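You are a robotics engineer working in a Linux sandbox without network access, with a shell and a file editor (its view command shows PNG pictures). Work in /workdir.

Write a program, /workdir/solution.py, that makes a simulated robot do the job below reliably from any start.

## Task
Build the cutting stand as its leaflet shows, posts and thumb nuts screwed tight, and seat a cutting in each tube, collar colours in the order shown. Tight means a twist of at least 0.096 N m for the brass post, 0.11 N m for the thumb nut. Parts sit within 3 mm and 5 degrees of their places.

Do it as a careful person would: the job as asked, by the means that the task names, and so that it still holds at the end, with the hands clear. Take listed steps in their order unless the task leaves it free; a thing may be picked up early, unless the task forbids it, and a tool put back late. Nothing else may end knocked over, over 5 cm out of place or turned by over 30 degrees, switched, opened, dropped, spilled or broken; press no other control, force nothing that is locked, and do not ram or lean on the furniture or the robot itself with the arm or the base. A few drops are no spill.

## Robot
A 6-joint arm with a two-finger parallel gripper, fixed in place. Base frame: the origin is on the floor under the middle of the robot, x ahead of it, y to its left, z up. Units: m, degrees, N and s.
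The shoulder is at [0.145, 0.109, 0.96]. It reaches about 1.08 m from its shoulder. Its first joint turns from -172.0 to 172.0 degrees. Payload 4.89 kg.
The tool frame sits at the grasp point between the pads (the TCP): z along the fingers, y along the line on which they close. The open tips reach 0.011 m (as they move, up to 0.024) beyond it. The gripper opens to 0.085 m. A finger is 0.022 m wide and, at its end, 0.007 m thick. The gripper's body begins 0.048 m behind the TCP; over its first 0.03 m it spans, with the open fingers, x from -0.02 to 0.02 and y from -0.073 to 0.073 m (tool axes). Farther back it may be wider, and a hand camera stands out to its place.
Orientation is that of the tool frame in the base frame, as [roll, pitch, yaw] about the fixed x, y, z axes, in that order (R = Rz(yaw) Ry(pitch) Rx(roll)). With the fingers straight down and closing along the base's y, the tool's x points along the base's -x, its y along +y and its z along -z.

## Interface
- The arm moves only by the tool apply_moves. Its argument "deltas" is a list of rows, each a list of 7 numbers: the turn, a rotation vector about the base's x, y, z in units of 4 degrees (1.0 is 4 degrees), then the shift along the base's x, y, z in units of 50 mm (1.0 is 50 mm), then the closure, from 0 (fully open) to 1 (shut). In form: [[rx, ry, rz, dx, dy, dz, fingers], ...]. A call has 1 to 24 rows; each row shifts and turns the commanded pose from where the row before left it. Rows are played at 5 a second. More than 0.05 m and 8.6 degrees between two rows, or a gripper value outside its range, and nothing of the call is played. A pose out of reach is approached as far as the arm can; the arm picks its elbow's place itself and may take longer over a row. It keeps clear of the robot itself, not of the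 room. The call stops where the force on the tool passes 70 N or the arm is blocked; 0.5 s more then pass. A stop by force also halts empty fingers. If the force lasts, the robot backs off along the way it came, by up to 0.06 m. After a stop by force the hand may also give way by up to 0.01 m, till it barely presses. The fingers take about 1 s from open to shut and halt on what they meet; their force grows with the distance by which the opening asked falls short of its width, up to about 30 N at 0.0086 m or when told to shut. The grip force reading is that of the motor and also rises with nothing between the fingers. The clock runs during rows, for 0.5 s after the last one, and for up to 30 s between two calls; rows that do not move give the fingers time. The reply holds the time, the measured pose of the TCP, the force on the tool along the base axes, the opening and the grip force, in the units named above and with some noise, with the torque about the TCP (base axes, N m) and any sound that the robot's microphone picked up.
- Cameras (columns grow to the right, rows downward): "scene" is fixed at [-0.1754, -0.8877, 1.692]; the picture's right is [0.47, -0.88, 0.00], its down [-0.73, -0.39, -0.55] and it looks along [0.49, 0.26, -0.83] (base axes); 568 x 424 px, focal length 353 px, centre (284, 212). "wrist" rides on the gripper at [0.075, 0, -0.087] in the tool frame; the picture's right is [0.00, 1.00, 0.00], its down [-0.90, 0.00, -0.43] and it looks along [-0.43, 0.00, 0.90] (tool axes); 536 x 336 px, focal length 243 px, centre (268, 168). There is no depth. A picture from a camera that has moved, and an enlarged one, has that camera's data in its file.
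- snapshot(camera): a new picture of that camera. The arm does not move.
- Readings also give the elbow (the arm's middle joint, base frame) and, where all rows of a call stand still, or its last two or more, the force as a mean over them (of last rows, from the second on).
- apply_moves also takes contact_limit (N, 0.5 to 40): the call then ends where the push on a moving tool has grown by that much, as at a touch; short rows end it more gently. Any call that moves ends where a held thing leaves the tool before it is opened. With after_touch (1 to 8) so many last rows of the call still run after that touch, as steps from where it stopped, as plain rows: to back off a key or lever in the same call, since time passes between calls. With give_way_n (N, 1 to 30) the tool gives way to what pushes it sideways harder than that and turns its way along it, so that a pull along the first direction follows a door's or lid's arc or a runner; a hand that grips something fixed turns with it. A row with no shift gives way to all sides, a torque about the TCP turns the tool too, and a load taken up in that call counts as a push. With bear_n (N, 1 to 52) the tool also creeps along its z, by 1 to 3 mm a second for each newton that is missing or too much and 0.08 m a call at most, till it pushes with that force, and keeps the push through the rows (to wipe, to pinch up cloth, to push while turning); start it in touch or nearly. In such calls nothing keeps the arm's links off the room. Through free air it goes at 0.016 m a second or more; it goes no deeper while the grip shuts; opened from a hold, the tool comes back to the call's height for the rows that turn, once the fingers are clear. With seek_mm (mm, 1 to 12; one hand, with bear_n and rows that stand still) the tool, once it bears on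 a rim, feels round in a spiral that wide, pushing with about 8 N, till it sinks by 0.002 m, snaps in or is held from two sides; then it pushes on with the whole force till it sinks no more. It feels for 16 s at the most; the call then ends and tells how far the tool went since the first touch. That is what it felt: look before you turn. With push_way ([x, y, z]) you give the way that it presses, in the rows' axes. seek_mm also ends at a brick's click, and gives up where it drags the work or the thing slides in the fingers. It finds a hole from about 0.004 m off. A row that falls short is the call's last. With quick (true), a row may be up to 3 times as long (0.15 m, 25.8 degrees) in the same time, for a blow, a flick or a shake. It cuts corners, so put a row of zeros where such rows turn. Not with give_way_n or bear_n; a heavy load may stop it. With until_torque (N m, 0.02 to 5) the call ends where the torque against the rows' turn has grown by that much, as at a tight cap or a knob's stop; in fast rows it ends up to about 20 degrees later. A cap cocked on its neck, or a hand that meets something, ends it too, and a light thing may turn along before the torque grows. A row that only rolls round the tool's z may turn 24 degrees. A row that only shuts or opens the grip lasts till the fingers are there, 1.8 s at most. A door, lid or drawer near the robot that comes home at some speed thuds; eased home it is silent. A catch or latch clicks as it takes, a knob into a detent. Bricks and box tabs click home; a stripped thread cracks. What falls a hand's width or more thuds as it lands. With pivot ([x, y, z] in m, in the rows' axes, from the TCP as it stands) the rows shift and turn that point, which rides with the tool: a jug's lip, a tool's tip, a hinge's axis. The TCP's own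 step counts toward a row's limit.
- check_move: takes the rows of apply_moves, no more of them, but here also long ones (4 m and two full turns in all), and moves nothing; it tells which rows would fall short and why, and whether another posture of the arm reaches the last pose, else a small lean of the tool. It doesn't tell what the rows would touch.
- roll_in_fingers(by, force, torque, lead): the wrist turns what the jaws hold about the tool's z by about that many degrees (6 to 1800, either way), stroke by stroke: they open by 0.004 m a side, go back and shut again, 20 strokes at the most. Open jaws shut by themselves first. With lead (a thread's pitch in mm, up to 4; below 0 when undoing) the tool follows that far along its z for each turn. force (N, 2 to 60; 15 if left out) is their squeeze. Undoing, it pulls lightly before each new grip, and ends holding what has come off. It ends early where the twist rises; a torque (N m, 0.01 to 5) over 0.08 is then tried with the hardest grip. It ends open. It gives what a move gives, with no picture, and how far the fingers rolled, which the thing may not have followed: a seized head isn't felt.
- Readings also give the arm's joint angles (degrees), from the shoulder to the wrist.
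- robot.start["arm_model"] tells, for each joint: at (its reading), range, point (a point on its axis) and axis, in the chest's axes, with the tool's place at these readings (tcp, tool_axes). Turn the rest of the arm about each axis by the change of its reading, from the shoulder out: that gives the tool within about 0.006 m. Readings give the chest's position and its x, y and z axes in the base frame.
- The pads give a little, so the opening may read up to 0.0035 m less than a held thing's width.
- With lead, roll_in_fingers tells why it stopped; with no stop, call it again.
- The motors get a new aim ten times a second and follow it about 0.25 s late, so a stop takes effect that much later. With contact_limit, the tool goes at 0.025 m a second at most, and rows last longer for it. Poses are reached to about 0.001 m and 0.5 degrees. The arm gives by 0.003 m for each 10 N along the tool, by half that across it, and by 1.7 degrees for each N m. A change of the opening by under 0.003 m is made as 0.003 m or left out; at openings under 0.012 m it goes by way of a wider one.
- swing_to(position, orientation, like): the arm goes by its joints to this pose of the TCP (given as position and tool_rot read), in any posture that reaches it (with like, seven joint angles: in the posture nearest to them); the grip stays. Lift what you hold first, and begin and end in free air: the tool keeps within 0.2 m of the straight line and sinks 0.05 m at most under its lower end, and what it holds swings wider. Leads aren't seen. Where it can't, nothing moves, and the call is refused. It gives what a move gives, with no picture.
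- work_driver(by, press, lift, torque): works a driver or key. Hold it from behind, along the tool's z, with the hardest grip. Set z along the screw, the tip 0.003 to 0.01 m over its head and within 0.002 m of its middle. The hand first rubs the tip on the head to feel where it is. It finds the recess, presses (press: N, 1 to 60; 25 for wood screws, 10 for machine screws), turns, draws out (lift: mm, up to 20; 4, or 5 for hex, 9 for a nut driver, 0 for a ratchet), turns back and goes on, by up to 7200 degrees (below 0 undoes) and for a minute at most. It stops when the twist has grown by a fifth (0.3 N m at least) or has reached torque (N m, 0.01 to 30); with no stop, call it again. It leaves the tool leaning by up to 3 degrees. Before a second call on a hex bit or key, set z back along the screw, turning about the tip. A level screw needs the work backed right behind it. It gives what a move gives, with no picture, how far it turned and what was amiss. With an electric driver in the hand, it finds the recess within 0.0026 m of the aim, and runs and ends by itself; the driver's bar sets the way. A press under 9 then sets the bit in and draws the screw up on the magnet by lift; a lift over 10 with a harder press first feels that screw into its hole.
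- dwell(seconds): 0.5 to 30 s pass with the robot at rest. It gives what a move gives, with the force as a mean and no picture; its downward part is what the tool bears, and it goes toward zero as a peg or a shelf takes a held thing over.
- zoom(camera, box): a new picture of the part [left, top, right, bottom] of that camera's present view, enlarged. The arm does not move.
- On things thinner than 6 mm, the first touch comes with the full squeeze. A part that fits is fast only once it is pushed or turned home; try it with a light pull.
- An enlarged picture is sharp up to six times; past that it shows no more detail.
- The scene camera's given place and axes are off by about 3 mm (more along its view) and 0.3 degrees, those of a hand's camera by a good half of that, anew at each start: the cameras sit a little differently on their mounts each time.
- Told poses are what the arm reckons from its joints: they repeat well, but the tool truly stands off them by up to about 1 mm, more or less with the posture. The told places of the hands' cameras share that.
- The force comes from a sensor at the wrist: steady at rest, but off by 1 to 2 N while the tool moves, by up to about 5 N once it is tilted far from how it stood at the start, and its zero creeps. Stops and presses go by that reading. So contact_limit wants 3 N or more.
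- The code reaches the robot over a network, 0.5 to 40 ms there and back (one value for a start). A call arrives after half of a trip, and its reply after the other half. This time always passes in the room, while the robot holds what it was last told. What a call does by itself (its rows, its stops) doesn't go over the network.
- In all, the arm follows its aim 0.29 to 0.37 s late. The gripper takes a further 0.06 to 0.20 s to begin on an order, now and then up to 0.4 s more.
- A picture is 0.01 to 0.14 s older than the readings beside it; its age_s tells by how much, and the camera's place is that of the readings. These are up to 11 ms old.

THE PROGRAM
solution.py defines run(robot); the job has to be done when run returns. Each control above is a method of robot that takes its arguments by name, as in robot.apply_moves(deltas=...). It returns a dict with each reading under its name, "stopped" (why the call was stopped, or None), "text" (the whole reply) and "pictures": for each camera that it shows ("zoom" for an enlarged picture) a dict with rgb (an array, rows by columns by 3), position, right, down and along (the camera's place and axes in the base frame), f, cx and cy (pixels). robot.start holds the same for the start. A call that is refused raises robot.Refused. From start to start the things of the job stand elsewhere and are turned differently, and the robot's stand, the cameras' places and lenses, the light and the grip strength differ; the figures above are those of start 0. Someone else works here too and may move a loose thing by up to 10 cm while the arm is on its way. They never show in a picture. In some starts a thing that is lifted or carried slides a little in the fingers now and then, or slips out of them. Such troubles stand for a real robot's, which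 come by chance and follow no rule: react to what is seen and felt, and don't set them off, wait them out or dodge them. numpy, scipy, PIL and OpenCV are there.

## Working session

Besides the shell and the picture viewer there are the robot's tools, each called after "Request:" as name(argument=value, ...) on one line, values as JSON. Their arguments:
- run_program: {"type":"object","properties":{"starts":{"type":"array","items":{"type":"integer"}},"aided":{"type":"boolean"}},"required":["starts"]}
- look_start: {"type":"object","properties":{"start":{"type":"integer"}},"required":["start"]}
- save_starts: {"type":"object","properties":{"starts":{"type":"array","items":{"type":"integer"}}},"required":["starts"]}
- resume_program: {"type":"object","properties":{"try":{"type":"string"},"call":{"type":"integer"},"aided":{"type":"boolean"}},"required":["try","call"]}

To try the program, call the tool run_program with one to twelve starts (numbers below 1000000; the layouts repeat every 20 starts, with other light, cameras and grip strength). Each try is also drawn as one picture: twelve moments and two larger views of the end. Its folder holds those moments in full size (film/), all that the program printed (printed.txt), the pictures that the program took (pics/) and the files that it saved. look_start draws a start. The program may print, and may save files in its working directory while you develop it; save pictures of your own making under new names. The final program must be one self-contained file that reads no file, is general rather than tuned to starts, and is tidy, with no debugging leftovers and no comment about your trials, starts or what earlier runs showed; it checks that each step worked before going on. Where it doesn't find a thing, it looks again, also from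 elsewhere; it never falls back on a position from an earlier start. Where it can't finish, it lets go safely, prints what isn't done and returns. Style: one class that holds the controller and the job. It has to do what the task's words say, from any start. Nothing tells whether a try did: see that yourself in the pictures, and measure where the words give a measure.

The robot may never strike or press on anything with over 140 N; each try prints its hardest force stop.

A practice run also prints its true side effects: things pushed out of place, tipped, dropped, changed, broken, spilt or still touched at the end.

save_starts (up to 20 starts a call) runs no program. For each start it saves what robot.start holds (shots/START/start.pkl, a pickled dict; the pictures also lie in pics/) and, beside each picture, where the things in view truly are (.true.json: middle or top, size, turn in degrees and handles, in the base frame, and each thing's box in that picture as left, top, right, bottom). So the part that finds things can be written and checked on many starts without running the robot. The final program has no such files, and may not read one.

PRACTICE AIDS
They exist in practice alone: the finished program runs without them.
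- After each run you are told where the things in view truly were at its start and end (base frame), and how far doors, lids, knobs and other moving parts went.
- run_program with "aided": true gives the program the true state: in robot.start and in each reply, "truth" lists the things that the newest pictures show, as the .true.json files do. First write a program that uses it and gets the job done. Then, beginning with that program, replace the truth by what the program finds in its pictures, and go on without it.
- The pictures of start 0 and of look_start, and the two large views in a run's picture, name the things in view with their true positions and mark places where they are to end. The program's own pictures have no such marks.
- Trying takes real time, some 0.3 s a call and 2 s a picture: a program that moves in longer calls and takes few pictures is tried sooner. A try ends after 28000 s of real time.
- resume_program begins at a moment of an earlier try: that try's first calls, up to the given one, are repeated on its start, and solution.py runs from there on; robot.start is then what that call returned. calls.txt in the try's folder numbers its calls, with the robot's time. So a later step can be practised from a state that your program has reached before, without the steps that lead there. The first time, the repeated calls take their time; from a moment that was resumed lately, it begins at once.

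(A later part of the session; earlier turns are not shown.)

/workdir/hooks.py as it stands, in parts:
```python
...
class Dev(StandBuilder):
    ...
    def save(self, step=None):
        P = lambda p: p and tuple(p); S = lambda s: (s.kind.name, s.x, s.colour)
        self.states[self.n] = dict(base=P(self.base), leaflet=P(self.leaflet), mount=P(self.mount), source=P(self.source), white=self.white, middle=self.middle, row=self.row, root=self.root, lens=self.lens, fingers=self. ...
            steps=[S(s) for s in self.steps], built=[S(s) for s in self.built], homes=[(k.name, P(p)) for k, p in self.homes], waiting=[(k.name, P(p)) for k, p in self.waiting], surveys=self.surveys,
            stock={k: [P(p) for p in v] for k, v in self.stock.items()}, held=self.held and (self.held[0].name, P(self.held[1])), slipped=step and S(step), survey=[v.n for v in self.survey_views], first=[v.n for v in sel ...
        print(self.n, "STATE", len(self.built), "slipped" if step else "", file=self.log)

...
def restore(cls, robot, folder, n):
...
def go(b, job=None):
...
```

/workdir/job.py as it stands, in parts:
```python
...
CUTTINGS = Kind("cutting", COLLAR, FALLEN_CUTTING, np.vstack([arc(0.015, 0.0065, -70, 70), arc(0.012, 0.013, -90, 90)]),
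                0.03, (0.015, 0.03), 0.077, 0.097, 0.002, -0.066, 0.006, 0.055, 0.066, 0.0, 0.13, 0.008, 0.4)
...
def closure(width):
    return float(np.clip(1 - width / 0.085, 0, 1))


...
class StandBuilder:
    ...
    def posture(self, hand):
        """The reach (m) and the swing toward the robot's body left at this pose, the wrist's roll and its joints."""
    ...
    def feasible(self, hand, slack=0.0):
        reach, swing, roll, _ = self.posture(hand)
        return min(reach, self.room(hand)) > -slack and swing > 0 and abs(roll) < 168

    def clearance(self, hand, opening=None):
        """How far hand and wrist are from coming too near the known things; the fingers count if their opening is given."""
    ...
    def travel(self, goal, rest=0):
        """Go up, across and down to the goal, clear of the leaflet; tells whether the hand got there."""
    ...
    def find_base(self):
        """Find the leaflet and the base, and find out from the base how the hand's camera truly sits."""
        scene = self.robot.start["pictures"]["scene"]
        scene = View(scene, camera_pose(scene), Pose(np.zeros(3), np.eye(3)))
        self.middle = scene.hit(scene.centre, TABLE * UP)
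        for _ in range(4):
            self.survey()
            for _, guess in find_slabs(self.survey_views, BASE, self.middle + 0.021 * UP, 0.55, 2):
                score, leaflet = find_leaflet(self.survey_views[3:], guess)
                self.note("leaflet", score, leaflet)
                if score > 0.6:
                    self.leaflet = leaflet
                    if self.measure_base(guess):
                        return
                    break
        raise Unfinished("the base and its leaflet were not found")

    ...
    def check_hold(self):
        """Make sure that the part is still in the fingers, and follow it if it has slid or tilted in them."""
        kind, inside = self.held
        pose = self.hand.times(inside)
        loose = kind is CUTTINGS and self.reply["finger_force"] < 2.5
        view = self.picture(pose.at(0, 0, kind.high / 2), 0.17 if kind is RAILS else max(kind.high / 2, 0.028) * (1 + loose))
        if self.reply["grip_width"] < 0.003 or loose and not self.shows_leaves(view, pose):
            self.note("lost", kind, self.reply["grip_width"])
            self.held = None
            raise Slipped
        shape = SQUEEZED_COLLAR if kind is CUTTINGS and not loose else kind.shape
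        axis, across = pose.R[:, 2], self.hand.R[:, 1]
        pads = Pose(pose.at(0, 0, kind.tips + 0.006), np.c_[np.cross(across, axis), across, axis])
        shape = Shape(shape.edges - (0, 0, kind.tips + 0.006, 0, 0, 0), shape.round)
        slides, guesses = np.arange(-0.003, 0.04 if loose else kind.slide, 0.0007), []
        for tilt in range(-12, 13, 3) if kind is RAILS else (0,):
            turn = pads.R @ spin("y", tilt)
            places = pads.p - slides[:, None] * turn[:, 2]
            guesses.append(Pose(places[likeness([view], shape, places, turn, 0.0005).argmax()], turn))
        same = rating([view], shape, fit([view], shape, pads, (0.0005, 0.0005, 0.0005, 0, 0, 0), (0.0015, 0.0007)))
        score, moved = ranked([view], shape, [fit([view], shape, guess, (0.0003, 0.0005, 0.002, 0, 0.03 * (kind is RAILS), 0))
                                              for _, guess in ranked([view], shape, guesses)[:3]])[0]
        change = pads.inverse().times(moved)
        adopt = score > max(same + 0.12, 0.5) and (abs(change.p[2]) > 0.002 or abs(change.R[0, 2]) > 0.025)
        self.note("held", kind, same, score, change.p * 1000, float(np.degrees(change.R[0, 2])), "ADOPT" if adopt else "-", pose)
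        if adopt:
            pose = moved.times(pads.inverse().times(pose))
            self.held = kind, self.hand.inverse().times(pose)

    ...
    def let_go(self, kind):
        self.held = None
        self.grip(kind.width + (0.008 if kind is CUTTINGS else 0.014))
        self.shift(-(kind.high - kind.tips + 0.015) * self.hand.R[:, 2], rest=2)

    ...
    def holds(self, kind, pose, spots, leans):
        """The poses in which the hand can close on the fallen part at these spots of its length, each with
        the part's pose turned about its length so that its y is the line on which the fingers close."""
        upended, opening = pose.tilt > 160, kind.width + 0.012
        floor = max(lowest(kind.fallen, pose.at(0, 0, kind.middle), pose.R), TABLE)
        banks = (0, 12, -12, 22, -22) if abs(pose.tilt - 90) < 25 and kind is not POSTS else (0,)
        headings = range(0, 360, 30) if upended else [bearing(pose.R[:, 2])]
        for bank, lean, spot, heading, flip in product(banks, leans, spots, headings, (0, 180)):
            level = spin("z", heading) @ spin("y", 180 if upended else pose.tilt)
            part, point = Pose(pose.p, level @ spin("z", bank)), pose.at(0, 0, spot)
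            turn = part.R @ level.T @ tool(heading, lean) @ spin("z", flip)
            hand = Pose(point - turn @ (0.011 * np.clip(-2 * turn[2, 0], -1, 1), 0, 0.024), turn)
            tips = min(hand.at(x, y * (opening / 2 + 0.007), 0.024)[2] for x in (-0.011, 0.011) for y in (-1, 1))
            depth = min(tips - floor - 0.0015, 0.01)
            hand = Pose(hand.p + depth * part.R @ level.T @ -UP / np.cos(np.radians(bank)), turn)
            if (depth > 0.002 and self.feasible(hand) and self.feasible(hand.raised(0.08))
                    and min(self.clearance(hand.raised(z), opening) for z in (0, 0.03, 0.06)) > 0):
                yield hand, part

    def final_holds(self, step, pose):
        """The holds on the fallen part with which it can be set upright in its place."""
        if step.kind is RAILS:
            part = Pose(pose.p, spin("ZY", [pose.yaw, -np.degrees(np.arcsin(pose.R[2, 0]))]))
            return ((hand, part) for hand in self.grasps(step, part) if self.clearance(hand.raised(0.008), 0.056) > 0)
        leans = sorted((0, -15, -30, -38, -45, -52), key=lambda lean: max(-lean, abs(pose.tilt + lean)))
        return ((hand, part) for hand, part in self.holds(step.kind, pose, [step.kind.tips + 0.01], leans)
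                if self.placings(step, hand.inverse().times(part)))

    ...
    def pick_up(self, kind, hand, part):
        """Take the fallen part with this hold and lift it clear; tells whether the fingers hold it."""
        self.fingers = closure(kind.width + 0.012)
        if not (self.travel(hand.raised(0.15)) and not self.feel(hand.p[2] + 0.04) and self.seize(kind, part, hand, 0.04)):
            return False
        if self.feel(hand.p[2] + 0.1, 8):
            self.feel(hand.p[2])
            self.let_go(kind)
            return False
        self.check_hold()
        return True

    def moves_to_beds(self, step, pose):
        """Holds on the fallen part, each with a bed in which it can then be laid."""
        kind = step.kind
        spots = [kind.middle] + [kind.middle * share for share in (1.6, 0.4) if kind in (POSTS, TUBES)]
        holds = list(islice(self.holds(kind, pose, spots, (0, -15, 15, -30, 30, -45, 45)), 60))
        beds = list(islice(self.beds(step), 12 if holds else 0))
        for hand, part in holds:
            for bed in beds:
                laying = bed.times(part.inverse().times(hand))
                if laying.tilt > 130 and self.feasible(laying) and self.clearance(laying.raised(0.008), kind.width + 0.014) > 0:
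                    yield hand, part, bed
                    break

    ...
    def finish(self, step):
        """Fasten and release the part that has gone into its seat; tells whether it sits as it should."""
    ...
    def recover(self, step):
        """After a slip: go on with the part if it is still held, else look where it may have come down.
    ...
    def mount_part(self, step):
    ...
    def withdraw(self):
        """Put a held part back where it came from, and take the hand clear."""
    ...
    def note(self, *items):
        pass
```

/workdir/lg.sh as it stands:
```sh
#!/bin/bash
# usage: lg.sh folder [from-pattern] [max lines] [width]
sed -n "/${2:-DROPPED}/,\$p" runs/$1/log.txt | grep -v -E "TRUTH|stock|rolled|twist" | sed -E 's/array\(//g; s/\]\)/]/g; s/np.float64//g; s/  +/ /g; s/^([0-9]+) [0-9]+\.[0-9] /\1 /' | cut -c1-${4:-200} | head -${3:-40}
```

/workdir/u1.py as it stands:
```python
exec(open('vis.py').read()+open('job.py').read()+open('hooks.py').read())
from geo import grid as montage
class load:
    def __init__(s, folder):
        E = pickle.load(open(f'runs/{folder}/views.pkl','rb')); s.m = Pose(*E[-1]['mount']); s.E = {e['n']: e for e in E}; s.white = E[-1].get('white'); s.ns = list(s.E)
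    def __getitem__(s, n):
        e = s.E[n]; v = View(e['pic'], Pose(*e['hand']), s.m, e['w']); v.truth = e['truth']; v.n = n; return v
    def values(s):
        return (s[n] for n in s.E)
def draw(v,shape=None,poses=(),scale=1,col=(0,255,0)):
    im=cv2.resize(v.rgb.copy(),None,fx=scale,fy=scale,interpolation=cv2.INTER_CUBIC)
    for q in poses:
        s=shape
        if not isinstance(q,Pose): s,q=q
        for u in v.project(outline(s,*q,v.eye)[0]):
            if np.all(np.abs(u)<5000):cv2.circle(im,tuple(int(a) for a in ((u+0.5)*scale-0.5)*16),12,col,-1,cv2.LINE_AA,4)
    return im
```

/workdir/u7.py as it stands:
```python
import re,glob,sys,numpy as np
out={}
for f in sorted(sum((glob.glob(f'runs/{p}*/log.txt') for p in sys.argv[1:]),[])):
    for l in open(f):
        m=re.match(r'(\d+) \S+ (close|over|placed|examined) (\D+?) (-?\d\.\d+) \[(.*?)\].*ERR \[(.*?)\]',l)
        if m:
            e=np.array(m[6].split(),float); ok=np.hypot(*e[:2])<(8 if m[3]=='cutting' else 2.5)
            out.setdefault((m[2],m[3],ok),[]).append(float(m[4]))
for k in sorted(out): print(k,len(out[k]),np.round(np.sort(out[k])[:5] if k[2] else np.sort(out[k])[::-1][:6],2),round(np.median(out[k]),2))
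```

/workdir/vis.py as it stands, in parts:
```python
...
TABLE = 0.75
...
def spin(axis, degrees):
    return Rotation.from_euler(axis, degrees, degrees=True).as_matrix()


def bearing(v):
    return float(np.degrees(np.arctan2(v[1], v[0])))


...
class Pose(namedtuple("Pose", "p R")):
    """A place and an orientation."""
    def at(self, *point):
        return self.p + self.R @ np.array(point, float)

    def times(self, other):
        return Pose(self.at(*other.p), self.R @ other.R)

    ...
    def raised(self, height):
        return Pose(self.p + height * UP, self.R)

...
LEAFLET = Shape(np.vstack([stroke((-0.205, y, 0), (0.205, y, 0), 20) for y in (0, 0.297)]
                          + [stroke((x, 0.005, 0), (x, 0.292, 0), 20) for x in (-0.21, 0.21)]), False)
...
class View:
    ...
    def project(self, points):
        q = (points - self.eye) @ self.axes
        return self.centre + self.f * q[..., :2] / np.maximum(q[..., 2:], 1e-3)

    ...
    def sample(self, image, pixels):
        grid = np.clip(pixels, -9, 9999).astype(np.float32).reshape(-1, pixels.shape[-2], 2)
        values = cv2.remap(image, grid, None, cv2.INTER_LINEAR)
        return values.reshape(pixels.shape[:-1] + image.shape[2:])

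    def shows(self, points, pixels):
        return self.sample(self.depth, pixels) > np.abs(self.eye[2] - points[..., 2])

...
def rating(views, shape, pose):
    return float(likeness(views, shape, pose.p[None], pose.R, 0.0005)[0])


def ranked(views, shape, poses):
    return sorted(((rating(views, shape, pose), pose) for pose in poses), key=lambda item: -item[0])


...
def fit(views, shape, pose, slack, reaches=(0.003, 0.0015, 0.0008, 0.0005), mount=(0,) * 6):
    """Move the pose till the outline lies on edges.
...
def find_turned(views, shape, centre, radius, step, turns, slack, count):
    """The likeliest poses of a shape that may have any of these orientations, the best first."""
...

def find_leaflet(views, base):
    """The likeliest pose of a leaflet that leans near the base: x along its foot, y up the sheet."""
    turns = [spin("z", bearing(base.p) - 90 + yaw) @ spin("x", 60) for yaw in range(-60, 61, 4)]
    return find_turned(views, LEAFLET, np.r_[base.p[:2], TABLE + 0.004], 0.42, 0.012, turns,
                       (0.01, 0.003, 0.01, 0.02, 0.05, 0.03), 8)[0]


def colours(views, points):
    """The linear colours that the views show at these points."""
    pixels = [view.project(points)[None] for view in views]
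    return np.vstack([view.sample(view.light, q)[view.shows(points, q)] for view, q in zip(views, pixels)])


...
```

View /workdir/view/a.png

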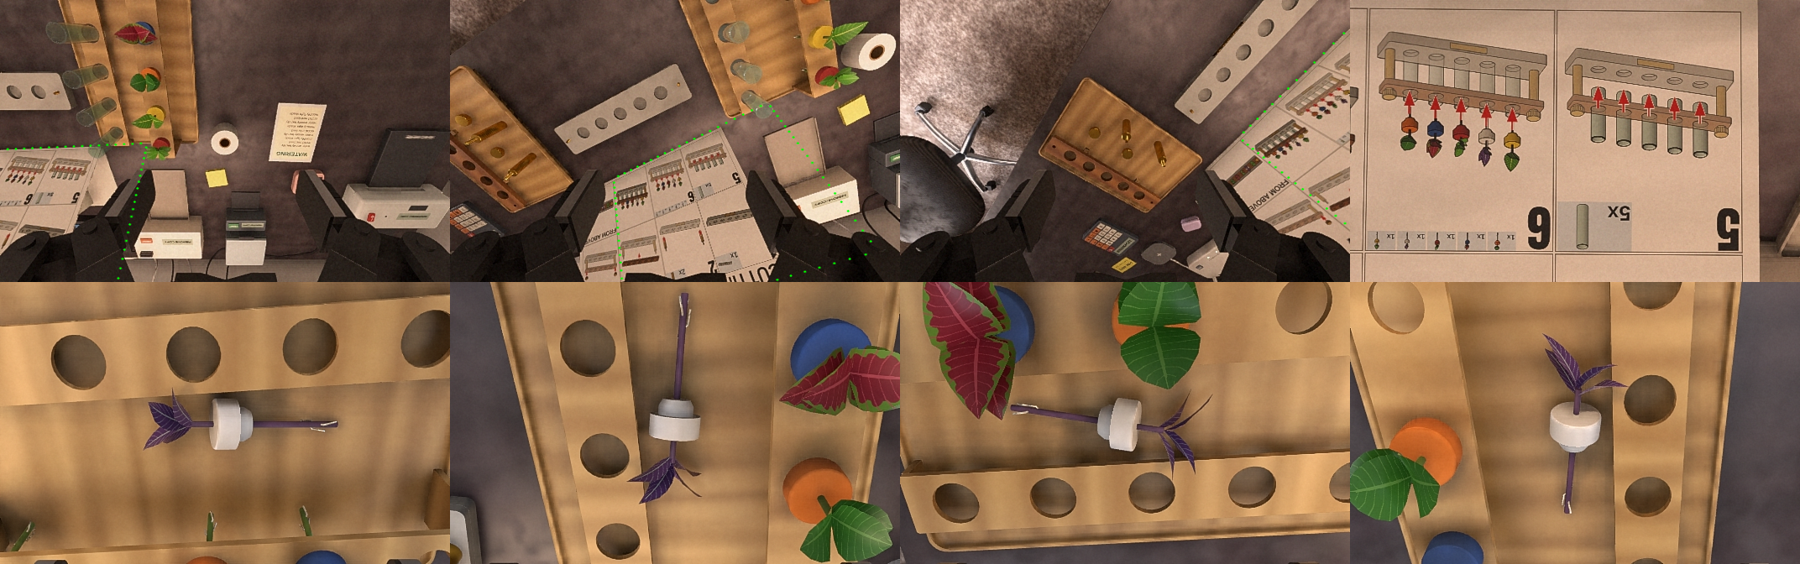

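```bash
cd /workdir && python3 - <<'EOF'
s=open('vis.py').read()
def rep(a,b):
    global s
    assert s.count(a)>=1,a
    s=s.replace(a,b)
old=s[s.index("def find_leaflet"):s.index("def colours(")]
rep(old,'''def paleness(views, leaflet):
    """The share of the leaflet's outline at which the views are much paler inside than outside."""
    middle = np.array([0, 0.1485, 0])
    rims = np.array([leaflet.p + (middle + k * (LEAFLET.edges[:, :3] - middle)) @ leaflet.R.T for k in (0.97, 1.04)])
    paler = []
    for view in views:
        pixels = view.project(rims)
        inside, outside = view.sample(view.light, pixels).sum(2)
        paler += list((inside > 1.5 * outside)[view.shows(rims, pixels).all(0)])
    return np.sum(paler) / max(len(paler), 40)


def find_leaflet(views, base):
    """The likeliest pose of a leaflet that leans near the base (x along its foot, y up the sheet), and its rating."""
    turns = [spin("z", bearing(base.p) - 90 + yaw) @ spin("x", 60) for yaw in range(-60, 61, 4)]
    slack = (0.01, 0.003, 0.01, 0.02, 0.05, 0.03)
    found = find_turned(views, LEAFLET, np.r_[base.p[:2], TABLE + 0.004], 0.42, 0.012, turns, slack, 8)
    found += ranked(views, LEAFLET, [fit(views, LEAFLET, Pose(pose.at(x, 0, 0), pose.R), slack, (0.012, 0.006, 0.003, 0.0015))
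                                     for _, pose in found[:2] for x in (-0.11, -0.1, 0.1, 0.11)])
    return max((((score + paleness(views, pose)) / 2, pose) for score, pose in found), key=lambda item: item[0])


''')
open('vis.py','w').write(s)
EOF
cat > u12.py <<'EOF'
exec(open('u1.py').read())
import glob,re
for d in sorted(sum((glob.glob(f'runs/{p}_*') for p in sys.argv[1:]),[])):
    try: V=load(d[5:]); b=Pose(*next(e['base'] for e in V.E.values() if e.get('base')))
    except Exception as e: continue
    vs=[V[n] for n in V.ns[:6]]
    for sel in (vs[3:],vs):
        s,p=find_leaflet(sel,b); print(int(d.split('start')[1])%20,d[5:],f"{s:.2f} r{rating(sel,LEAFLET,p):.2f}",p.p[:2].round(3),round(p.yaw),end=' | ')
    print(flush=True)
EOF
python3 u12.py 025 024 020 > o1.txt & python3 u12.py 022 > o2.txt; wait; cat o1.txt o2.txt | sort -n | cut -c1-130
```

```text
0 022_start100 0.80 r0.68 [ 0.465 -0.828] -132 | 0 022_start100 0.91 r0.91 [ 0.465 -0.83 ] -133 | 
0 025_start120 0.76 r0.58 [ 0.467 -0.831] -132 | 0 025_start120 0.92 r0.92 [ 0.467 -0.831] -132 | 
1 022_start101 0.82 r0.71 [ 0.49  -0.759] -135 | 1 022_start101 0.92 r0.93 [ 0.49 -0.76] -135 | 
1 025_start121 0.79 r0.65 [ 0.491 -0.76 ] -135 | 1 025_start121 0.92 r0.93 [ 0.491 -0.76 ] -135 | 
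2 022_start102 0.86 r0.77 [ 0.458 -0.795] -135 | 2 022_start102 0.94 r0.93 [ 0.457 -0.794] -135 | 
2 025_start122 0.96 r0.96 [ 0.455 -0.794] -135 | 2 025_start122 0.94 r0.93 [ 0.455 -0.793] -135 | 
3 020_start83 0.73 r0.49 [ 0.421 -0.758] -135 | 3 020_start83 0.91 r0.90 [ 0.421 -0.758] -135 | 
3 024_start83 0.74 r0.50 [ 0.42  -0.759] -135 | 3 024_start83 0.91 r0.90 [ 0.42  -0.758] -135 | 
3 025_start123 0.84 r0.71 [ 0.419 -0.759] -135 | 3 025_start123 0.91 r0.91 [ 0.42  -0.759] -135 | 
4 022_start104 0.73 r0.50 [ 0.497 -0.798] -134 | 4 022_start104 0.92 r0.91 [ 0.497 -0.798] -134 | 
4 025_start124 0.72 r0.50 [ 0.496 -0.799] -134 | 4 025_start124 0.91 r0.90 [ 0.497 -0.799] -134 | 
5 022_start85 0.80 r0.60 [ 0.385 -0.793] -135 | 5 022_start85 0.94 r0.92 [ 0.386 -0.794] -135 | 
5 025_start125 0.90 r0.92 [ 0.384 -0.792] -135 | 5 025_start125 0.90 r0.91 [ 0.384 -0.793] -135 | 
6 022_start106 0.82 r0.69 [ 0.419 -0.83 ] -135 | 6 022_start106 0.94 r0.93 [ 0.419 -0.83 ] -135 | 
6 025_start126 0.76 r0.56 [ 0.421 -0.83 ] -134 | 6 025_start126 0.94 r0.91 [ 0.421 -0.829] -135 | 
7 022_start107 0.69 r0.46 [ 0.507 -0.791] -133 | 7 022_start107 0.91 r0.89 [ 0.508 -0.791] -133 | 
7 025_start127 0.76 r0.61 [ 0.506 -0.792] -133 | 7 025_start127 0.91 r0.93 [ 0.507 -0.793] -133 | 
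8 020_start88 0.79 r0.70 [ 0.455 -0.795] -134 | 8 020_start88 0.90 r0.90 [ 0.455 -0.796] -135 | 
8 024_start88 0.78 r0.66 [ 0.452 -0.792] -135 | 8 024_start88 0.91 r0.90 [ 0.454 -0.795] -135 | 
8 025_start128 0.84 r0.74 [ 0.454 -0.794] -135 | 8 025_start128 0.94 r0.94 [ 0.454 -0.794] -135 | 
9 022_start109 0.81 r0.71 [ 0.519 -0.784] -135 | 9 022_start109 0.93 r0.95 [ 0.519 -0.785] -135 | 
9 025_start129 0.83 r0.74 [ 0.519 -0.783] -136 | 9 025_start129 0.90 r0.91 [ 0.519 -0.786] -135 | 
10 025_start130 0.72 r0.51 [ 0.405 -0.749] -139 | 10 025_start130 0.90 r0.89 [ 0.405 -0.749] -139 | 
11 022_start111 0.83 r0.79 [ 0.533 -0.69 ] -134 | 11 022_start111 0.89 r0.90 [ 0.533 -0.69 ] -134 | 
11 025_start131 0.91 r0.89 [ 0.532 -0.689] -134 | 11 025_start131 0.92 r0.93 [ 0.533 -0.689] -134 | 
14 022_start114 0.72 r0.45 [ 0.525 -0.795] -135 | 14 022_start114 0.94 r0.93 [ 0.526 -0.794] -135 | 
15 022_start115 0.69 r0.45 [ 0.42  -0.829] -135 | 15 022_start115 0.91 r0.90 [ 0.419 -0.829] -135 | 
16 020_start96 0.70 r0.49 [ 0.516 -0.657] -135 | 16 020_start96 0.92 r0.92 [ 0.516 -0.657] -135 | 
16 024_start96 0.71 r0.49 [ 0.515 -0.658] -135 | 16 024_start96 0.92 r0.92 [ 0.515 -0.657] -135 | 
19 022_start99 0.82 r0.66 [ 0.482 -0.898] -135 | 19 022_start99 0.99 r0.97 [ 0.481 -0.895] -135 | 
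```

```bash
cd /workdir && python3 - <<'EOF'
s=open('job.py').read()
def rep(a,b):
    global s
    assert s.count(a)>=1,a
    s=s.replace(a,b)
rep("find_leaflet(self.survey_views[3:], guess)","find_leaflet(self.survey_views, guess)")
rep('''                if score > 0.6:
                    self.leaflet = leaflet''','''                if score > 0.7:
                    self.leaflet = leaflet''')
rep('''    def final_holds(self''','''    def pinches(self, pose):
        """The holds on a lying cutting by the two faces of its collar, just above the stem."""
        part = Pose(pose.p, spin("z", bearing(pose.R[:, 2])) @ spin("y", pose.tilt))
        for side in (1, -1) if abs(pose.tilt - 90) < 30 else ():
            hand = part.times(Pose(np.array([-0.0295, 0, 0.002]), np.array([[0, 0, 1], [side, 0, 0], [0, side, 0]])))
            if self.open_to(hand, 0.03):
                yield hand, part

    def open_to(self, hand, opening):
        """Whether the hand can come straight down to this pose with its fingers this far open."""
        return (self.feasible(hand) and self.feasible(hand.raised(0.08))
                and all(self.clearance(hand.raised(z), opening) > 0 for z in (0, 0.03, 0.06)))

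    def final_holds(self''')
rep('''            if (depth > 0.002 and self.feasible(hand) and self.feasible(hand.raised(0.08))
                    and min(self.clearance(hand.raised(z), opening) for z in (0, 0.03, 0.06)) > 0):
''','''            if depth > 0.002 and self.open_to(hand, opening):
''')
rep('''        beds = list(islice(self.beds(step), 12 if holds else 0))
''','''        holds += self.pinches(pose) if kind is CUTTINGS else []
        beds = list(islice(self.beds(step), 12 if holds else 0))
''')
rep('''        self.fingers = closure(kind.width + 0.012)
        if not (self.travel(hand.raised(0.15))''','''        self.fingers = closure(0.03 if abs(hand.R[:, 1] @ part.R[:, 2]) > 0.9 else kind.width + 0.012)
        if not (self.travel(hand.raised(0.15))''')
rep('''            self.let_go(kind)
            return False
        self.check_hold()
        return True
''','''            self.let_go(kind)
        return bool(self.held)
''')
rep('''        axis, across = pose.R[:, 2], self.hand.R[:, 1]
''','''        axis, across = pose.R[:, 2], self.hand.R[:, int(abs(inside.R[1, 2]) < 0.5)]
''')
open('job.py','w').write(s)
EOF
cat > u13.py <<'EOF'
exec(open('u1.py').read())
b=restore(Dev,None,'025_start126',336); st=b.slipped
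pose=Pose(np.array([0.4709,-0.4506,0.7895]),spin('z',-52)@spin('y',77.6))
t=time.time(); print(list(b.final_holds(st,pose))); print([(h.p,h.tilt) for h,p in b.pinches(pose)],time.time()-t)
part = Pose(pose.p, spin("z", bearing(pose.R[:, 2])) @ spin("y", pose.tilt))
for side in (1,-1):
    hand = part.times(Pose(np.array([-0.0295, 0, 0.002]), np.array([[0, 0, 1], [side, 0, 0], [0, side, 0]])))
    print(np.linalg.det(hand.R),b.posture(hand)[:3],b.clearance(hand,.03))
for h,p,bed in islice(b.moves_to_beds(st,pose),3): print(h.p,bed.p,bearing(bed.R[:,2]),time.time()-t)
EOF
python3 u13.py
```

```text
[]
[] 0.0711820125579834
1.0000000000000004 (np.float64(0.3654932767878014), np.float64(45.03698388168344), np.float64(81.00563296869196)) -0.02050522683726944
1.0000000000000004 (np.float64(0.3654932767878014), np.float64(45.03698388168344), np.float64(-98.99436703130804)) -0.011725464438704314
```

```bash
cd /workdir && python3 - <<'EOF'
s=open('job.py').read()
def rep(a,b):
    global s
    assert s.count(a)>=1,a
    s=s.replace(a,b)
old=s[s.index("    def pinches("):s.index("    def open_to(")]
rep(old,'''    def pinches(self, pose):
        """The holds on a lying cutting by the two faces of its collar, just above the stem."""
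        for bank, side in product((0, 12, -12, 24, -24, 36, -36) if abs(pose.tilt - 90) < 30 else (), (1, -1)):
            part = Pose(pose.p, spin("ZYZ", [bearing(pose.R[:, 2]), pose.tilt, bank]))
            hand = part.times(Pose(np.array([-0.0295, 0, 0.002]), np.array([[0, 0, 1], [side, 0, 0], [0, side, 0]])))
            if self.open_to(hand, 0.03):
                yield hand, part

''')
open('job.py','w').write(s)
EOF
cat >> u13.py <<'EOF'
for bank in (0,12,24,36,-12,-24):
  for side in (1,-1):
    part = Pose(pose.p, spin("ZYZ", [bearing(pose.R[:, 2]), pose.tilt, bank]))
    hand = part.times(Pose(np.array([-0.0295, 0, 0.002]), np.array([[0, 0, 1], [side, 0, 0], [0, side, 0]])))
    print(bank,side,round(b.clearance(hand,.03),4),end='; ')
EOF
python3 u13.py
```

```text
[]
[(array([ 0.4635, -0.451 ,  0.8181]), 162.80993939574012)] 0.08711409568786621
1.0000000000000004 (np.float64(0.3654932767878014), np.float64(45.03698388168344), np.float64(81.00563296869196)) -0.02050522683726944
1.0000000000000004 (np.float64(0.3654932767878014), np.float64(45.03698388168344), np.float64(-98.99436703130804)) -0.011725464438704314
[ 0.4635 -0.451   0.8181] [ 0.2615 -0.6715  0.765 ] 40.0 2.8037209510803223
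0 1 -0.0205; 0 -1 -0.0117; 12 1 -0.0129; 12 -1 0.0012; 24 1 -0.002; 24 -1 -0.0007; 36 1 -0.0035; 36 -1 -0.0035; -12 1 -0.0203; -12 -1 -0.0203; -24 1 -0.0211; -24 -1 -0.0211; 
```

```bash
cd /workdir && sed -i 's/product((0, 12, -12, 24, -24, 36, -36) if abs(pose.tilt - 90) < 30 else (), (1, -1))/product(sorted(range(-36, 37, 6), key=abs) if abs(pose.tilt - 90) < 30 else (), (1, -1))/' job.py && cat > x3.py <<'EOF'


def run(robot):
    b = restore(Dev, robot, FOLDER, N)
    b.reply.update({k: v for k, v in robot.start.items() if k != "pictures"})
    def job():
        try:
            if b.slipped:
                try:
                    if b.recover(b.slipped) and b.finish(b.slipped): b.built.append(b.slipped)
                except Slipped:
                    b.note("SLIPPED again"); b.recover(b.slipped); b.recover(b.slipped)
            for step in [s for s in b.steps if s not in b.built][:MORE]:
                b.mount_part(step)
            print("built", len(b.built))
        finally:
            b.withdraw()
    go(b, job)
EOF
cat > res.sh <<'EOF'
#!/bin/bash
(cat vis.py job.py hooks.py x3.py; echo "FOLDER, N, MORE = '$1', $2, ${3:-1}") > solution.py
EOF
chmod +x res.sh; ./res.sh 025_start126 336; sed -n '334,339p' runs/025_start126/calls.txt | cut -c1-120
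```

```text
334 1029.6 s apply_moves
335 1030.9 s apply_moves
336 1030.9 s zoom
337 1032.6 s apply_moves
338 1032.6 s zoom
339 1036.1 s apply_moves
```

Request:
resume_program(try="025_start126", call=336, aided=true)

```text
start 126: the program ran to its end; ended at 1832 s after 354 calls; force stops 0; side effects: none; picture: runs/026_start126/film.png
truly, at the start (base frame, m): stand base middle [0.307, -0.727, 0.767], turned -145.0 degrees; tube rail middle [0.018, -0.944, 0.788], turned -45.0 degrees; glass tube middle [0.366, -0.408, 0.826], turned -134.0 degrees; pothos cutting middle [0.577, -0.459, 0.844], turned -44.0 degrees; glass tube middle [0.411, -0.452, 0.826], turned -134.0 degrees; inch plant cutting middle [0.444, -0.329, 0.843], turned -44.0 degrees; glass tube middle [0.455, -0.495, 0.826], turned -134.0 degrees; mint cutting middle [0.621, -0.502, 0.839], turned -44.0 degrees; glass tube middle [0.499, -0.538, 0.826], turned -134.0 degrees; coleus cutting middle [0.488, -0.372, 0.842], turned -44.0 degrees; glass tube middle [0.544, -0.581, 0.826], turned -134.0 degrees; pilea cutting middle [0.534, -0.414, 0.84], turned -44.0 degrees; brass post middle [0.085, -0.82, 0.819], turned -135.0 degrees; brass post middle [0.148, -0.884, 0.819], turned -135.0 degrees; thumb nut middle [0.013, -0.829, 0.782], turned -135.0 degrees; thumb nut middle [0.076, -0.892, 0.782], turned -135.0 degrees
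truly, at the end (base frame, m): stand base middle [0.307, -0.727, 0.767], turned -145.0 degrees; tube rail middle [0.308, -0.728, 0.848], turned -145.0 degrees; glass tube middle [0.389, -0.671, 0.816], turned 134.0 degrees; pothos cutting middle [0.389, -0.671, 0.864], turned -145.0 degrees; glass tube middle [0.347, -0.698, 0.817], turned 133.0 degrees; inch plant cutting middle [0.343, -0.691, 0.874], turned -88.0 degrees; glass tube middle [0.307, -0.727, 0.816], turned 134.0 degrees; mint cutting middle [0.621, -0.502, 0.839], turned -44.0 degrees; glass tube middle [0.267, -0.756, 0.816], turned 131.0 degrees; coleus cutting middle [0.488, -0.372, 0.842], turned -44.0 degrees; glass tube middle [0.225, -0.785, 0.816], turned 131.0 degrees; pilea cutting middle [0.534, -0.414, 0.84], turned -44.0 degrees; brass post middle [0.422, -0.646, 0.818], turned -101.0 degrees; brass post middle [0.191, -0.808, 0.818], turned -106.0 degrees; thumb nut middle [0.422, -0.646, 0.862], turned -99.0 degrees; thumb nut middle [0.191, -0.808, 0.862], turned -102.0 degrees
built 12
689 calls 1832.0 s 188 cpu
```

```bash
cd /workdir && ./lg.sh 026_start126 sighted 200 160 | grep -v "stand 0\|STATE" | head -60; ./lg.sh 026_start126 sighted 400 160 | tail -8
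```

```text
344 sighted [((0.58), [ 0.471, -0.449, 0.787], 83), ((0.26), [ 0.568, -0.676, 0.829], 70), ((0.23), [ 0.47 , -0.459, 0.812], 49), ((0.22), [ 0.474, -0.443, 0.77
353 examined cutting 0.690 [ 0.4711 -0.4507 0.79 ] yaw -46.0 tilt 77.8 way -52 ERR [-1.1 -0.3 1.6] tyaw -129.0 ttilt 78
353 bed cutting [ 0.2615 -0.6715 0.765 ] 40.000 17.063
362 grip cutting 0.017 29.100 [-0.8, 0.2, -0.4]
 ! 363 apply_moves {'stopped': 'stopped in row 1: the held thing left the tool; the commanded pose is '} [0.4634, -0.4516, 0.8227] [-0.6, 0.0, -0.1] 0.0195
363 SLIPPED again
365 held cutting 0.214 0.393 [ 0. -1.2 -14.1] 0.000 - [ 0.4703 -0.451 0.7943] yaw -5.8 tilt 78.5 way -52 ERR [ 2. -0.7 -6.4] tyaw -127.0 ttilt 79 w 0.0187
367 held cutting 0.269 0.408 [ 0.1 -1.2 -14.1] 0.000 - [ 0.4703 -0.451 0.7943] yaw -5.8 tilt 78.5 way -52 ERR [ 2. -0.7 -6.4] tyaw -127.0 ttilt 79 w 0.0187
370 lost cutting 0.019
370 SLIPPED cutting [ 0.3107 -0.7335 0.9948]
378 sighted [((0.17), [ 0.399, -0.621, 0.769], 92)]
400 sighted [((0.65), [ 0.248, -1.095, 0.752], 0), ((0.65), [ 0.248, -1.095, 0.751], 0), ((0.4), [ 0.369, -1.075, 0.865], 139), ((0.4), [ 0.475, -0.454, 0.783],
406 examined cutting 0.369 [ 0.2441 -1.0957 0.7519] yaw 0.0 tilt 0.0 ERR [-144.9 -424.7 -119.1] tyaw -145.0 ttilt 0
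414 examined cutting 0.692 [ 0.4715 -0.4496 0.789 ] yaw -46.0 tilt 78.3 way -52 ERR [-1.8 -0.2 0.6] tyaw -127.0 ttilt 79
414 bed cutting [ 0.2615 -0.6715 0.765 ] 40.000 16.730
422 grip cutting 0.019 15.200 [-1.3, -0.2, 0.0]
 ! 423 apply_moves {'stopped': 'stopped in row 3: the held thing left the tool; the commanded pose is '} [0.4643, -0.4498, 0.8283] [-1.0, 1.2, -0.2] 0.0187
423 SLIPPED cutting [ 0.4643 -0.4498 0.8283]
425 lost cutting 0.019
425 SLIPPED cutting [ 0.4643 -0.4498 0.8282]
433 sighted [((0.61), [ 0.473, -0.449, 0.788], 80), ((0.33), [ 0.476, -0.446, 0.776], 97), ((0.26), [ 0.338, -0.641, 0.876], 87), ((0.26), [ 0.463, -0.447, 0.80
441 examined cutting 0.695 [ 0.4726 -0.4496 0.7889] yaw -45.8 tilt 78.9 way -51 ERR [-1.7 -0.2 0.5] tyaw -127.0 ttilt 80
441 bed cutting [ 0.2615 -0.6715 0.765 ] 40.000 16.297
448 grip cutting 0.019 8.800 [-1.4, 1.0, 1.8]
 ! 449 apply_moves {'stopped': 'stopped in row 4: the held thing left the tool; the commanded pose is '} [0.4652, -0.4504, 0.8355] [-0.8, 0.6, -0.7] 0.0185
449 SLIPPED cutting [ 0.4652 -0.4504 0.8355]
451 lost cutting 0.018
451 SLIPPED cutting [ 0.4653 -0.4505 0.8355]
459 sighted [((0.6), [ 0.473, -0.449, 0.788], 80), ((0.35), [ 0.468, -0.445, 0.801], 49), ((0.28), [ 0.666, -0.448, 0.805], 91), ((0.24), [ 0.324, -0.643, 0.872
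467 examined cutting 0.677 [ 0.473 -0.4497 0.7895] yaw -45.9 tilt 79.6 way -50 ERR [-1.4 -0.4 1.3] tyaw -127.0 ttilt 80
467 bed cutting [ 0.2615 -0.6715 0.765 ] 40.000 15.798
 ! 475 apply_moves {'stopped': 'stopped in row 1: the held thing left the tool; the commanded pose is '} [0.466, -0.4506, 0.8184] [-0.7, 0.8, -0.6] 0.0192
476 grip cutting 0.018 2.500 [-0.7, 0.9, -0.7]
477 missed cutting [ 0.4659 -0.4505 0.8183] [-0.8, 1.0, -0.8] [-0.14, -0.14, -0.05]
486 examined cutting 0.682 [ 0.4735 -0.4499 0.7887] yaw -45.9 tilt 79.7 way -50 ERR [-1.9 -0.6 0.5] tyaw -127.0 ttilt 80
486 bed cutting [ 0.2615 -0.6715 0.765 ] 40.000 20.653
 ! 493 apply_moves {'stopped': 'stopped in row 1: the held thing left the tool; the commanded pose is '} [0.4641, -0.4539, 0.817] [-0.8, 0.9, -0.3] 0.0208
494 grip cutting 0.019 3.500 [-0.9, 0.9, -0.7]
 ! 500 apply_moves {'stopped': 'stopped in row 9: the held thing left the tool; the commanded pose is '} [0.2646, -0.6713, 0.7948] [-1.0, 0.5, 0.3] 0.0187
500 SLIPPED cutting [ 0.2646 -0.6713 0.7948]
502 lost cutting 0.019
502 SLIPPED cutting [ 0.2647 -0.6713 0.7949]
511 sighted [((0.58), [ 0.268, -0.674, 0.764], 93), ((0.33), [ 0.345, -0.919, 0.861], 134), ((0.27), [ 0.242, -0.743, 0.844], 89), ((0.25), [ 0.28 , -0.716, 0.8
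519 examined cutting 0.654 [ 0.2683 -0.6736 0.7648] yaw -137.9 tilt 90.2 way 39 ERR [-0.1 -1. 0.8] tyaw -50.0 ttilt 90
519 bed cutting [ 0.2404 -0.6497 0.765 ] 20.000 22.000
530 grip cutting 0.021 11.500 [-1.2, 0.2, -0.1]
545 examined cutting 0.636 [ 0.2415 -0.6525 0.764 ] yaw -162.4 tilt 91.4 way 20 ERR [-1.1 -1.9 -0.8] tyaw 110.0 ttilt 90
545 final hold cutting 39.604
554 grip cutting 0.020 9.100 [-0.7, -0.4, 2.0]
558 held cutting 0.644 0.606 [ 0. -0.1 0.6] -0.000 - [ 0.3078 -0.7281 0.9865] yaw -54.5 tilt 53.3 way -55 ERR [-0.4 -2.1 0.7] tyaw -19.0 ttilt 52 w 0.0203
560 held cutting 0.637 0.070 [-0. 0.1 1.1] 0.000 - [ 0.3469 -0.6978 0.957 ] yaw -55.0 tilt 0.3 ERR [-0.5 -1.9 0.6] tyaw -31.0 ttilt 1 w 0.0203
563 lowered cutting 0 [-0.0003 0.0002 0.0056] [-0.7, -0.4, -0.8] True
 ! 564 apply_moves {'stopped': 'stopped in row 2: the held thing left the tool; the commanded pose is '} [0.3354, -0.6836, 0.8911] [-1.0, -0.1, 1.5] 0.0247
564 SLIPPED cutting [ 0.3354 -0.6836 0.8911]
566 held cutting -0.240 0.343 [ 0. -0. -3.1] -0.000 - [ 0.3473 -0.6998 0.8742] yaw -54.4 tilt 0.5 ERR [-3.7 -2.4 -2.1] tyaw -39.0 ttilt 1 w 0.0195
 ! 567 apply_moves {'stopped': 'stopped in row 4: the held thing left the tool; the commanded pose is '} [0.3356, -0.6832, 1.0091] [-0.7, -0.6, -2.6] 0.0185
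567 SLIPPED cutting [ 0.3356 -0.6832 1.0091]
569 lost cutting 0.018
569 SLIPPED cutting [ 0.3356 -0.6832 1.0094]
575 placed cutting 0.054 [ 0.3481 -0.7001 0.8693] yaw -145.0 tilt 0.0 ERR [ -7.9 6.9 -10.7] tyaw -62.0 ttilt 20 [ 1.1 -1.2 0. ]
664 held cutting -0.044 0.124 [ 10.6 0.6 -21.6] -0.000 - [ 0.3474 -0.6995 0.9574] yaw -144.9 tilt 0.1 ERR [-8.1 -1.5 11.6] tyaw -88.0 ttilt 59 w 0.0208
667 lowered cutting 0 [-0.0001 -0.0003 -0.0004] [-1.2, -0.2, 0.0] True
670 placed cutting 0.290 [ 0.346 -0.6978 0.8693] yaw -145.0 tilt 0.0 ERR [ 3. -6.8 -11.7] tyaw -88.0 ttilt 59 [-1. 1.2 0. ]
672 stand 0.750 [ 0.3068 -0.7277 0.7723] yaw -144.4 tilt 0.0 ERR [-0.2 -0.7 0.3] tyaw -145.0 ttilt 0
676 placed cutting 0.121 [ 0.348 -0.6995 0.8693] yaw -145.0 tilt 0.0 ERR [ 5. -8.5 -11.7] tyaw -88.0 ttilt 59 [ 1. -0.6 0. ]
680 placed cutting 0.275 [ 0.3471 -0.7004 0.8693] yaw -145.0 tilt 0.0 ERR [ 4.1 -9.4 -11.7] tyaw -88.0 ttilt 59 [ 0.1 -1.5 0. ]
682 placed cutting 0.376 [ 0.338 -0.6986 0.8693] yaw 0.0 tilt 0.0 ERR [ -5. -7.6 -11.7] tyaw -88.0 ttilt 59 [-9. 0.3 0. ]
687 placed cutting 0.394 [ 0.3474 -0.6977 0.8693] yaw -145.0 tilt 0.0 ERR [ 4.4 -6.7 -11.7] tyaw -88.0 ttilt 59 [0.4 1.2 0. ]
```

View /workdir/runs/026_start126/film.png

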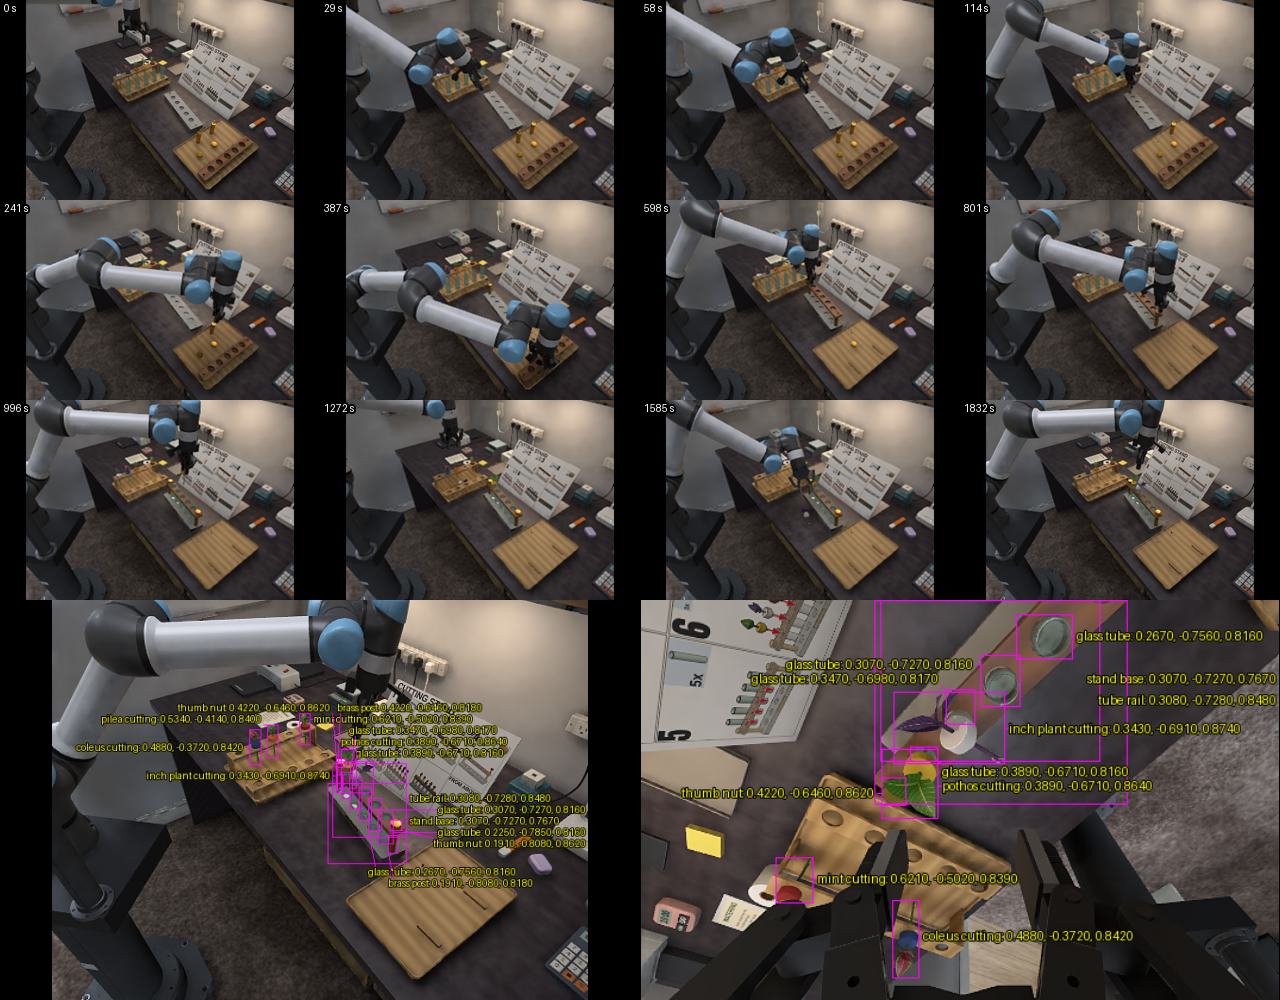

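```bash
cd /workdir && python3 u7.py 025 | grep -v False; grep -h "placed cutting" runs/025*/log.txt | awk '$5<0.56{print $1,$5,$NF,$(NF-1),$(NF-2)}' | head -40 | tr '\n' ';'; cat > u14.py <<'EOF'
exec(open('u1.py').read())
from PIL import Image
V=load('026_start126'); print([n for n in V.ns if n>555][:12])
montage([V[n].rgb for n in (365,560,566,569,575,680,687,670)],4,'view/a.png')
i=Image.open('view/a.png');i.resize((1600,int(1600*i.size[1]/i.size[0]))).save('view/a.png')
EOF
python3 u14.py
```

```text
('close', 'cutting', np.True_) 52 [0.45 0.45 0.45 0.47 0.47] 0.63
('close', 'post', np.True_) 23 [0.81 0.82 0.83 0.83 0.83] 0.85
('close', 'rail', np.True_) 11 [0.81 0.82 0.82 0.83 0.83] 0.84
('close', 'thumb nut', np.True_) 25 [0.67 0.69 0.69 0.69 0.7 ] 0.77
('close', 'tube', np.True_) 56 [0.63 0.7  0.71 0.71 0.71] 0.8
('examined', 'cutting', np.True_) 4 [0.4  0.44 0.46 0.68] 0.45
('examined', 'post', np.True_) 1 [0.84] 0.84
('examined', 'tube', np.True_) 1 [0.55] 0.55
('over', 'cutting', np.True_) 52 [0.53 0.55 0.58 0.6  0.62] 0.72
('over', 'post', np.True_) 23 [0.8  0.8  0.81 0.81 0.81] 0.83
('over', 'rail', np.True_) 11 [0.82 0.86 0.86 0.87 0.87] 0.88
('over', 'thumb nut', np.True_) 23 [0.76 0.77 0.81 0.83 0.83] 0.86
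('over', 'tube', np.True_) 56 [0.66 0.66 0.66 0.67 0.67] 0.73
('placed', 'cutting', np.True_) 105 [0.31 0.33 0.35 0.37 0.4 ] 0.68
('placed', 'post', np.True_) 22 [0.77 0.8  0.8  0.82 0.84] 0.88
('placed', 'rail', np.True_) 11 [0.78 0.81 0.82 0.82 0.84] 0.85
('placed', 'thumb nut', np.True_) 22 [0.6  0.62 0.65 0.71 0.71] 0.81
('placed', 'tube', np.True_) 55 [0.48 0.48 0.49 0.51 0.53] 0.6
403 0.483 ] 0. 0.1;433 0.539 ] 0. 0.5;433 0.467 ] 0. -0.2607;392 0.374 ] 0. 0.1;398 0.435 ] 0. 0.051;438 0.550 ] 0. 0.2;438 0.483 ] 0. -0.1;404 0.331 ] 0. -0.1773;410 0.557 ] 0. -0.3;410 0.501 ] 0. -0.285;449 0.534 ] 0. -0.189;449 0.541 ] 0. 0.2366;392 0.548 ] 0. -0.1;418 0.349 ] 0. 0.3;424 0.537 ] 0. 0.2192;424 0.417 ] 0. -0.2286;422 0.307 ] 0. 0.3;428 0.540 ] 0. 0.4;428 0.488 ] 0. -0.7;486 0.405 ] 0. 0.4;486 0.535 ] 0. 0.3;486 0.428 ] 0. -0.;406 0.441 ] 0. -0.1;406 0.482 ] 0. -0.1;419 0.437 ] 0. 0.0122;419 0.438 ] 0. 0.1187;[557, 558, 560, 566, 569, 571, 573, 575, 577, 579, 581, 583]
```

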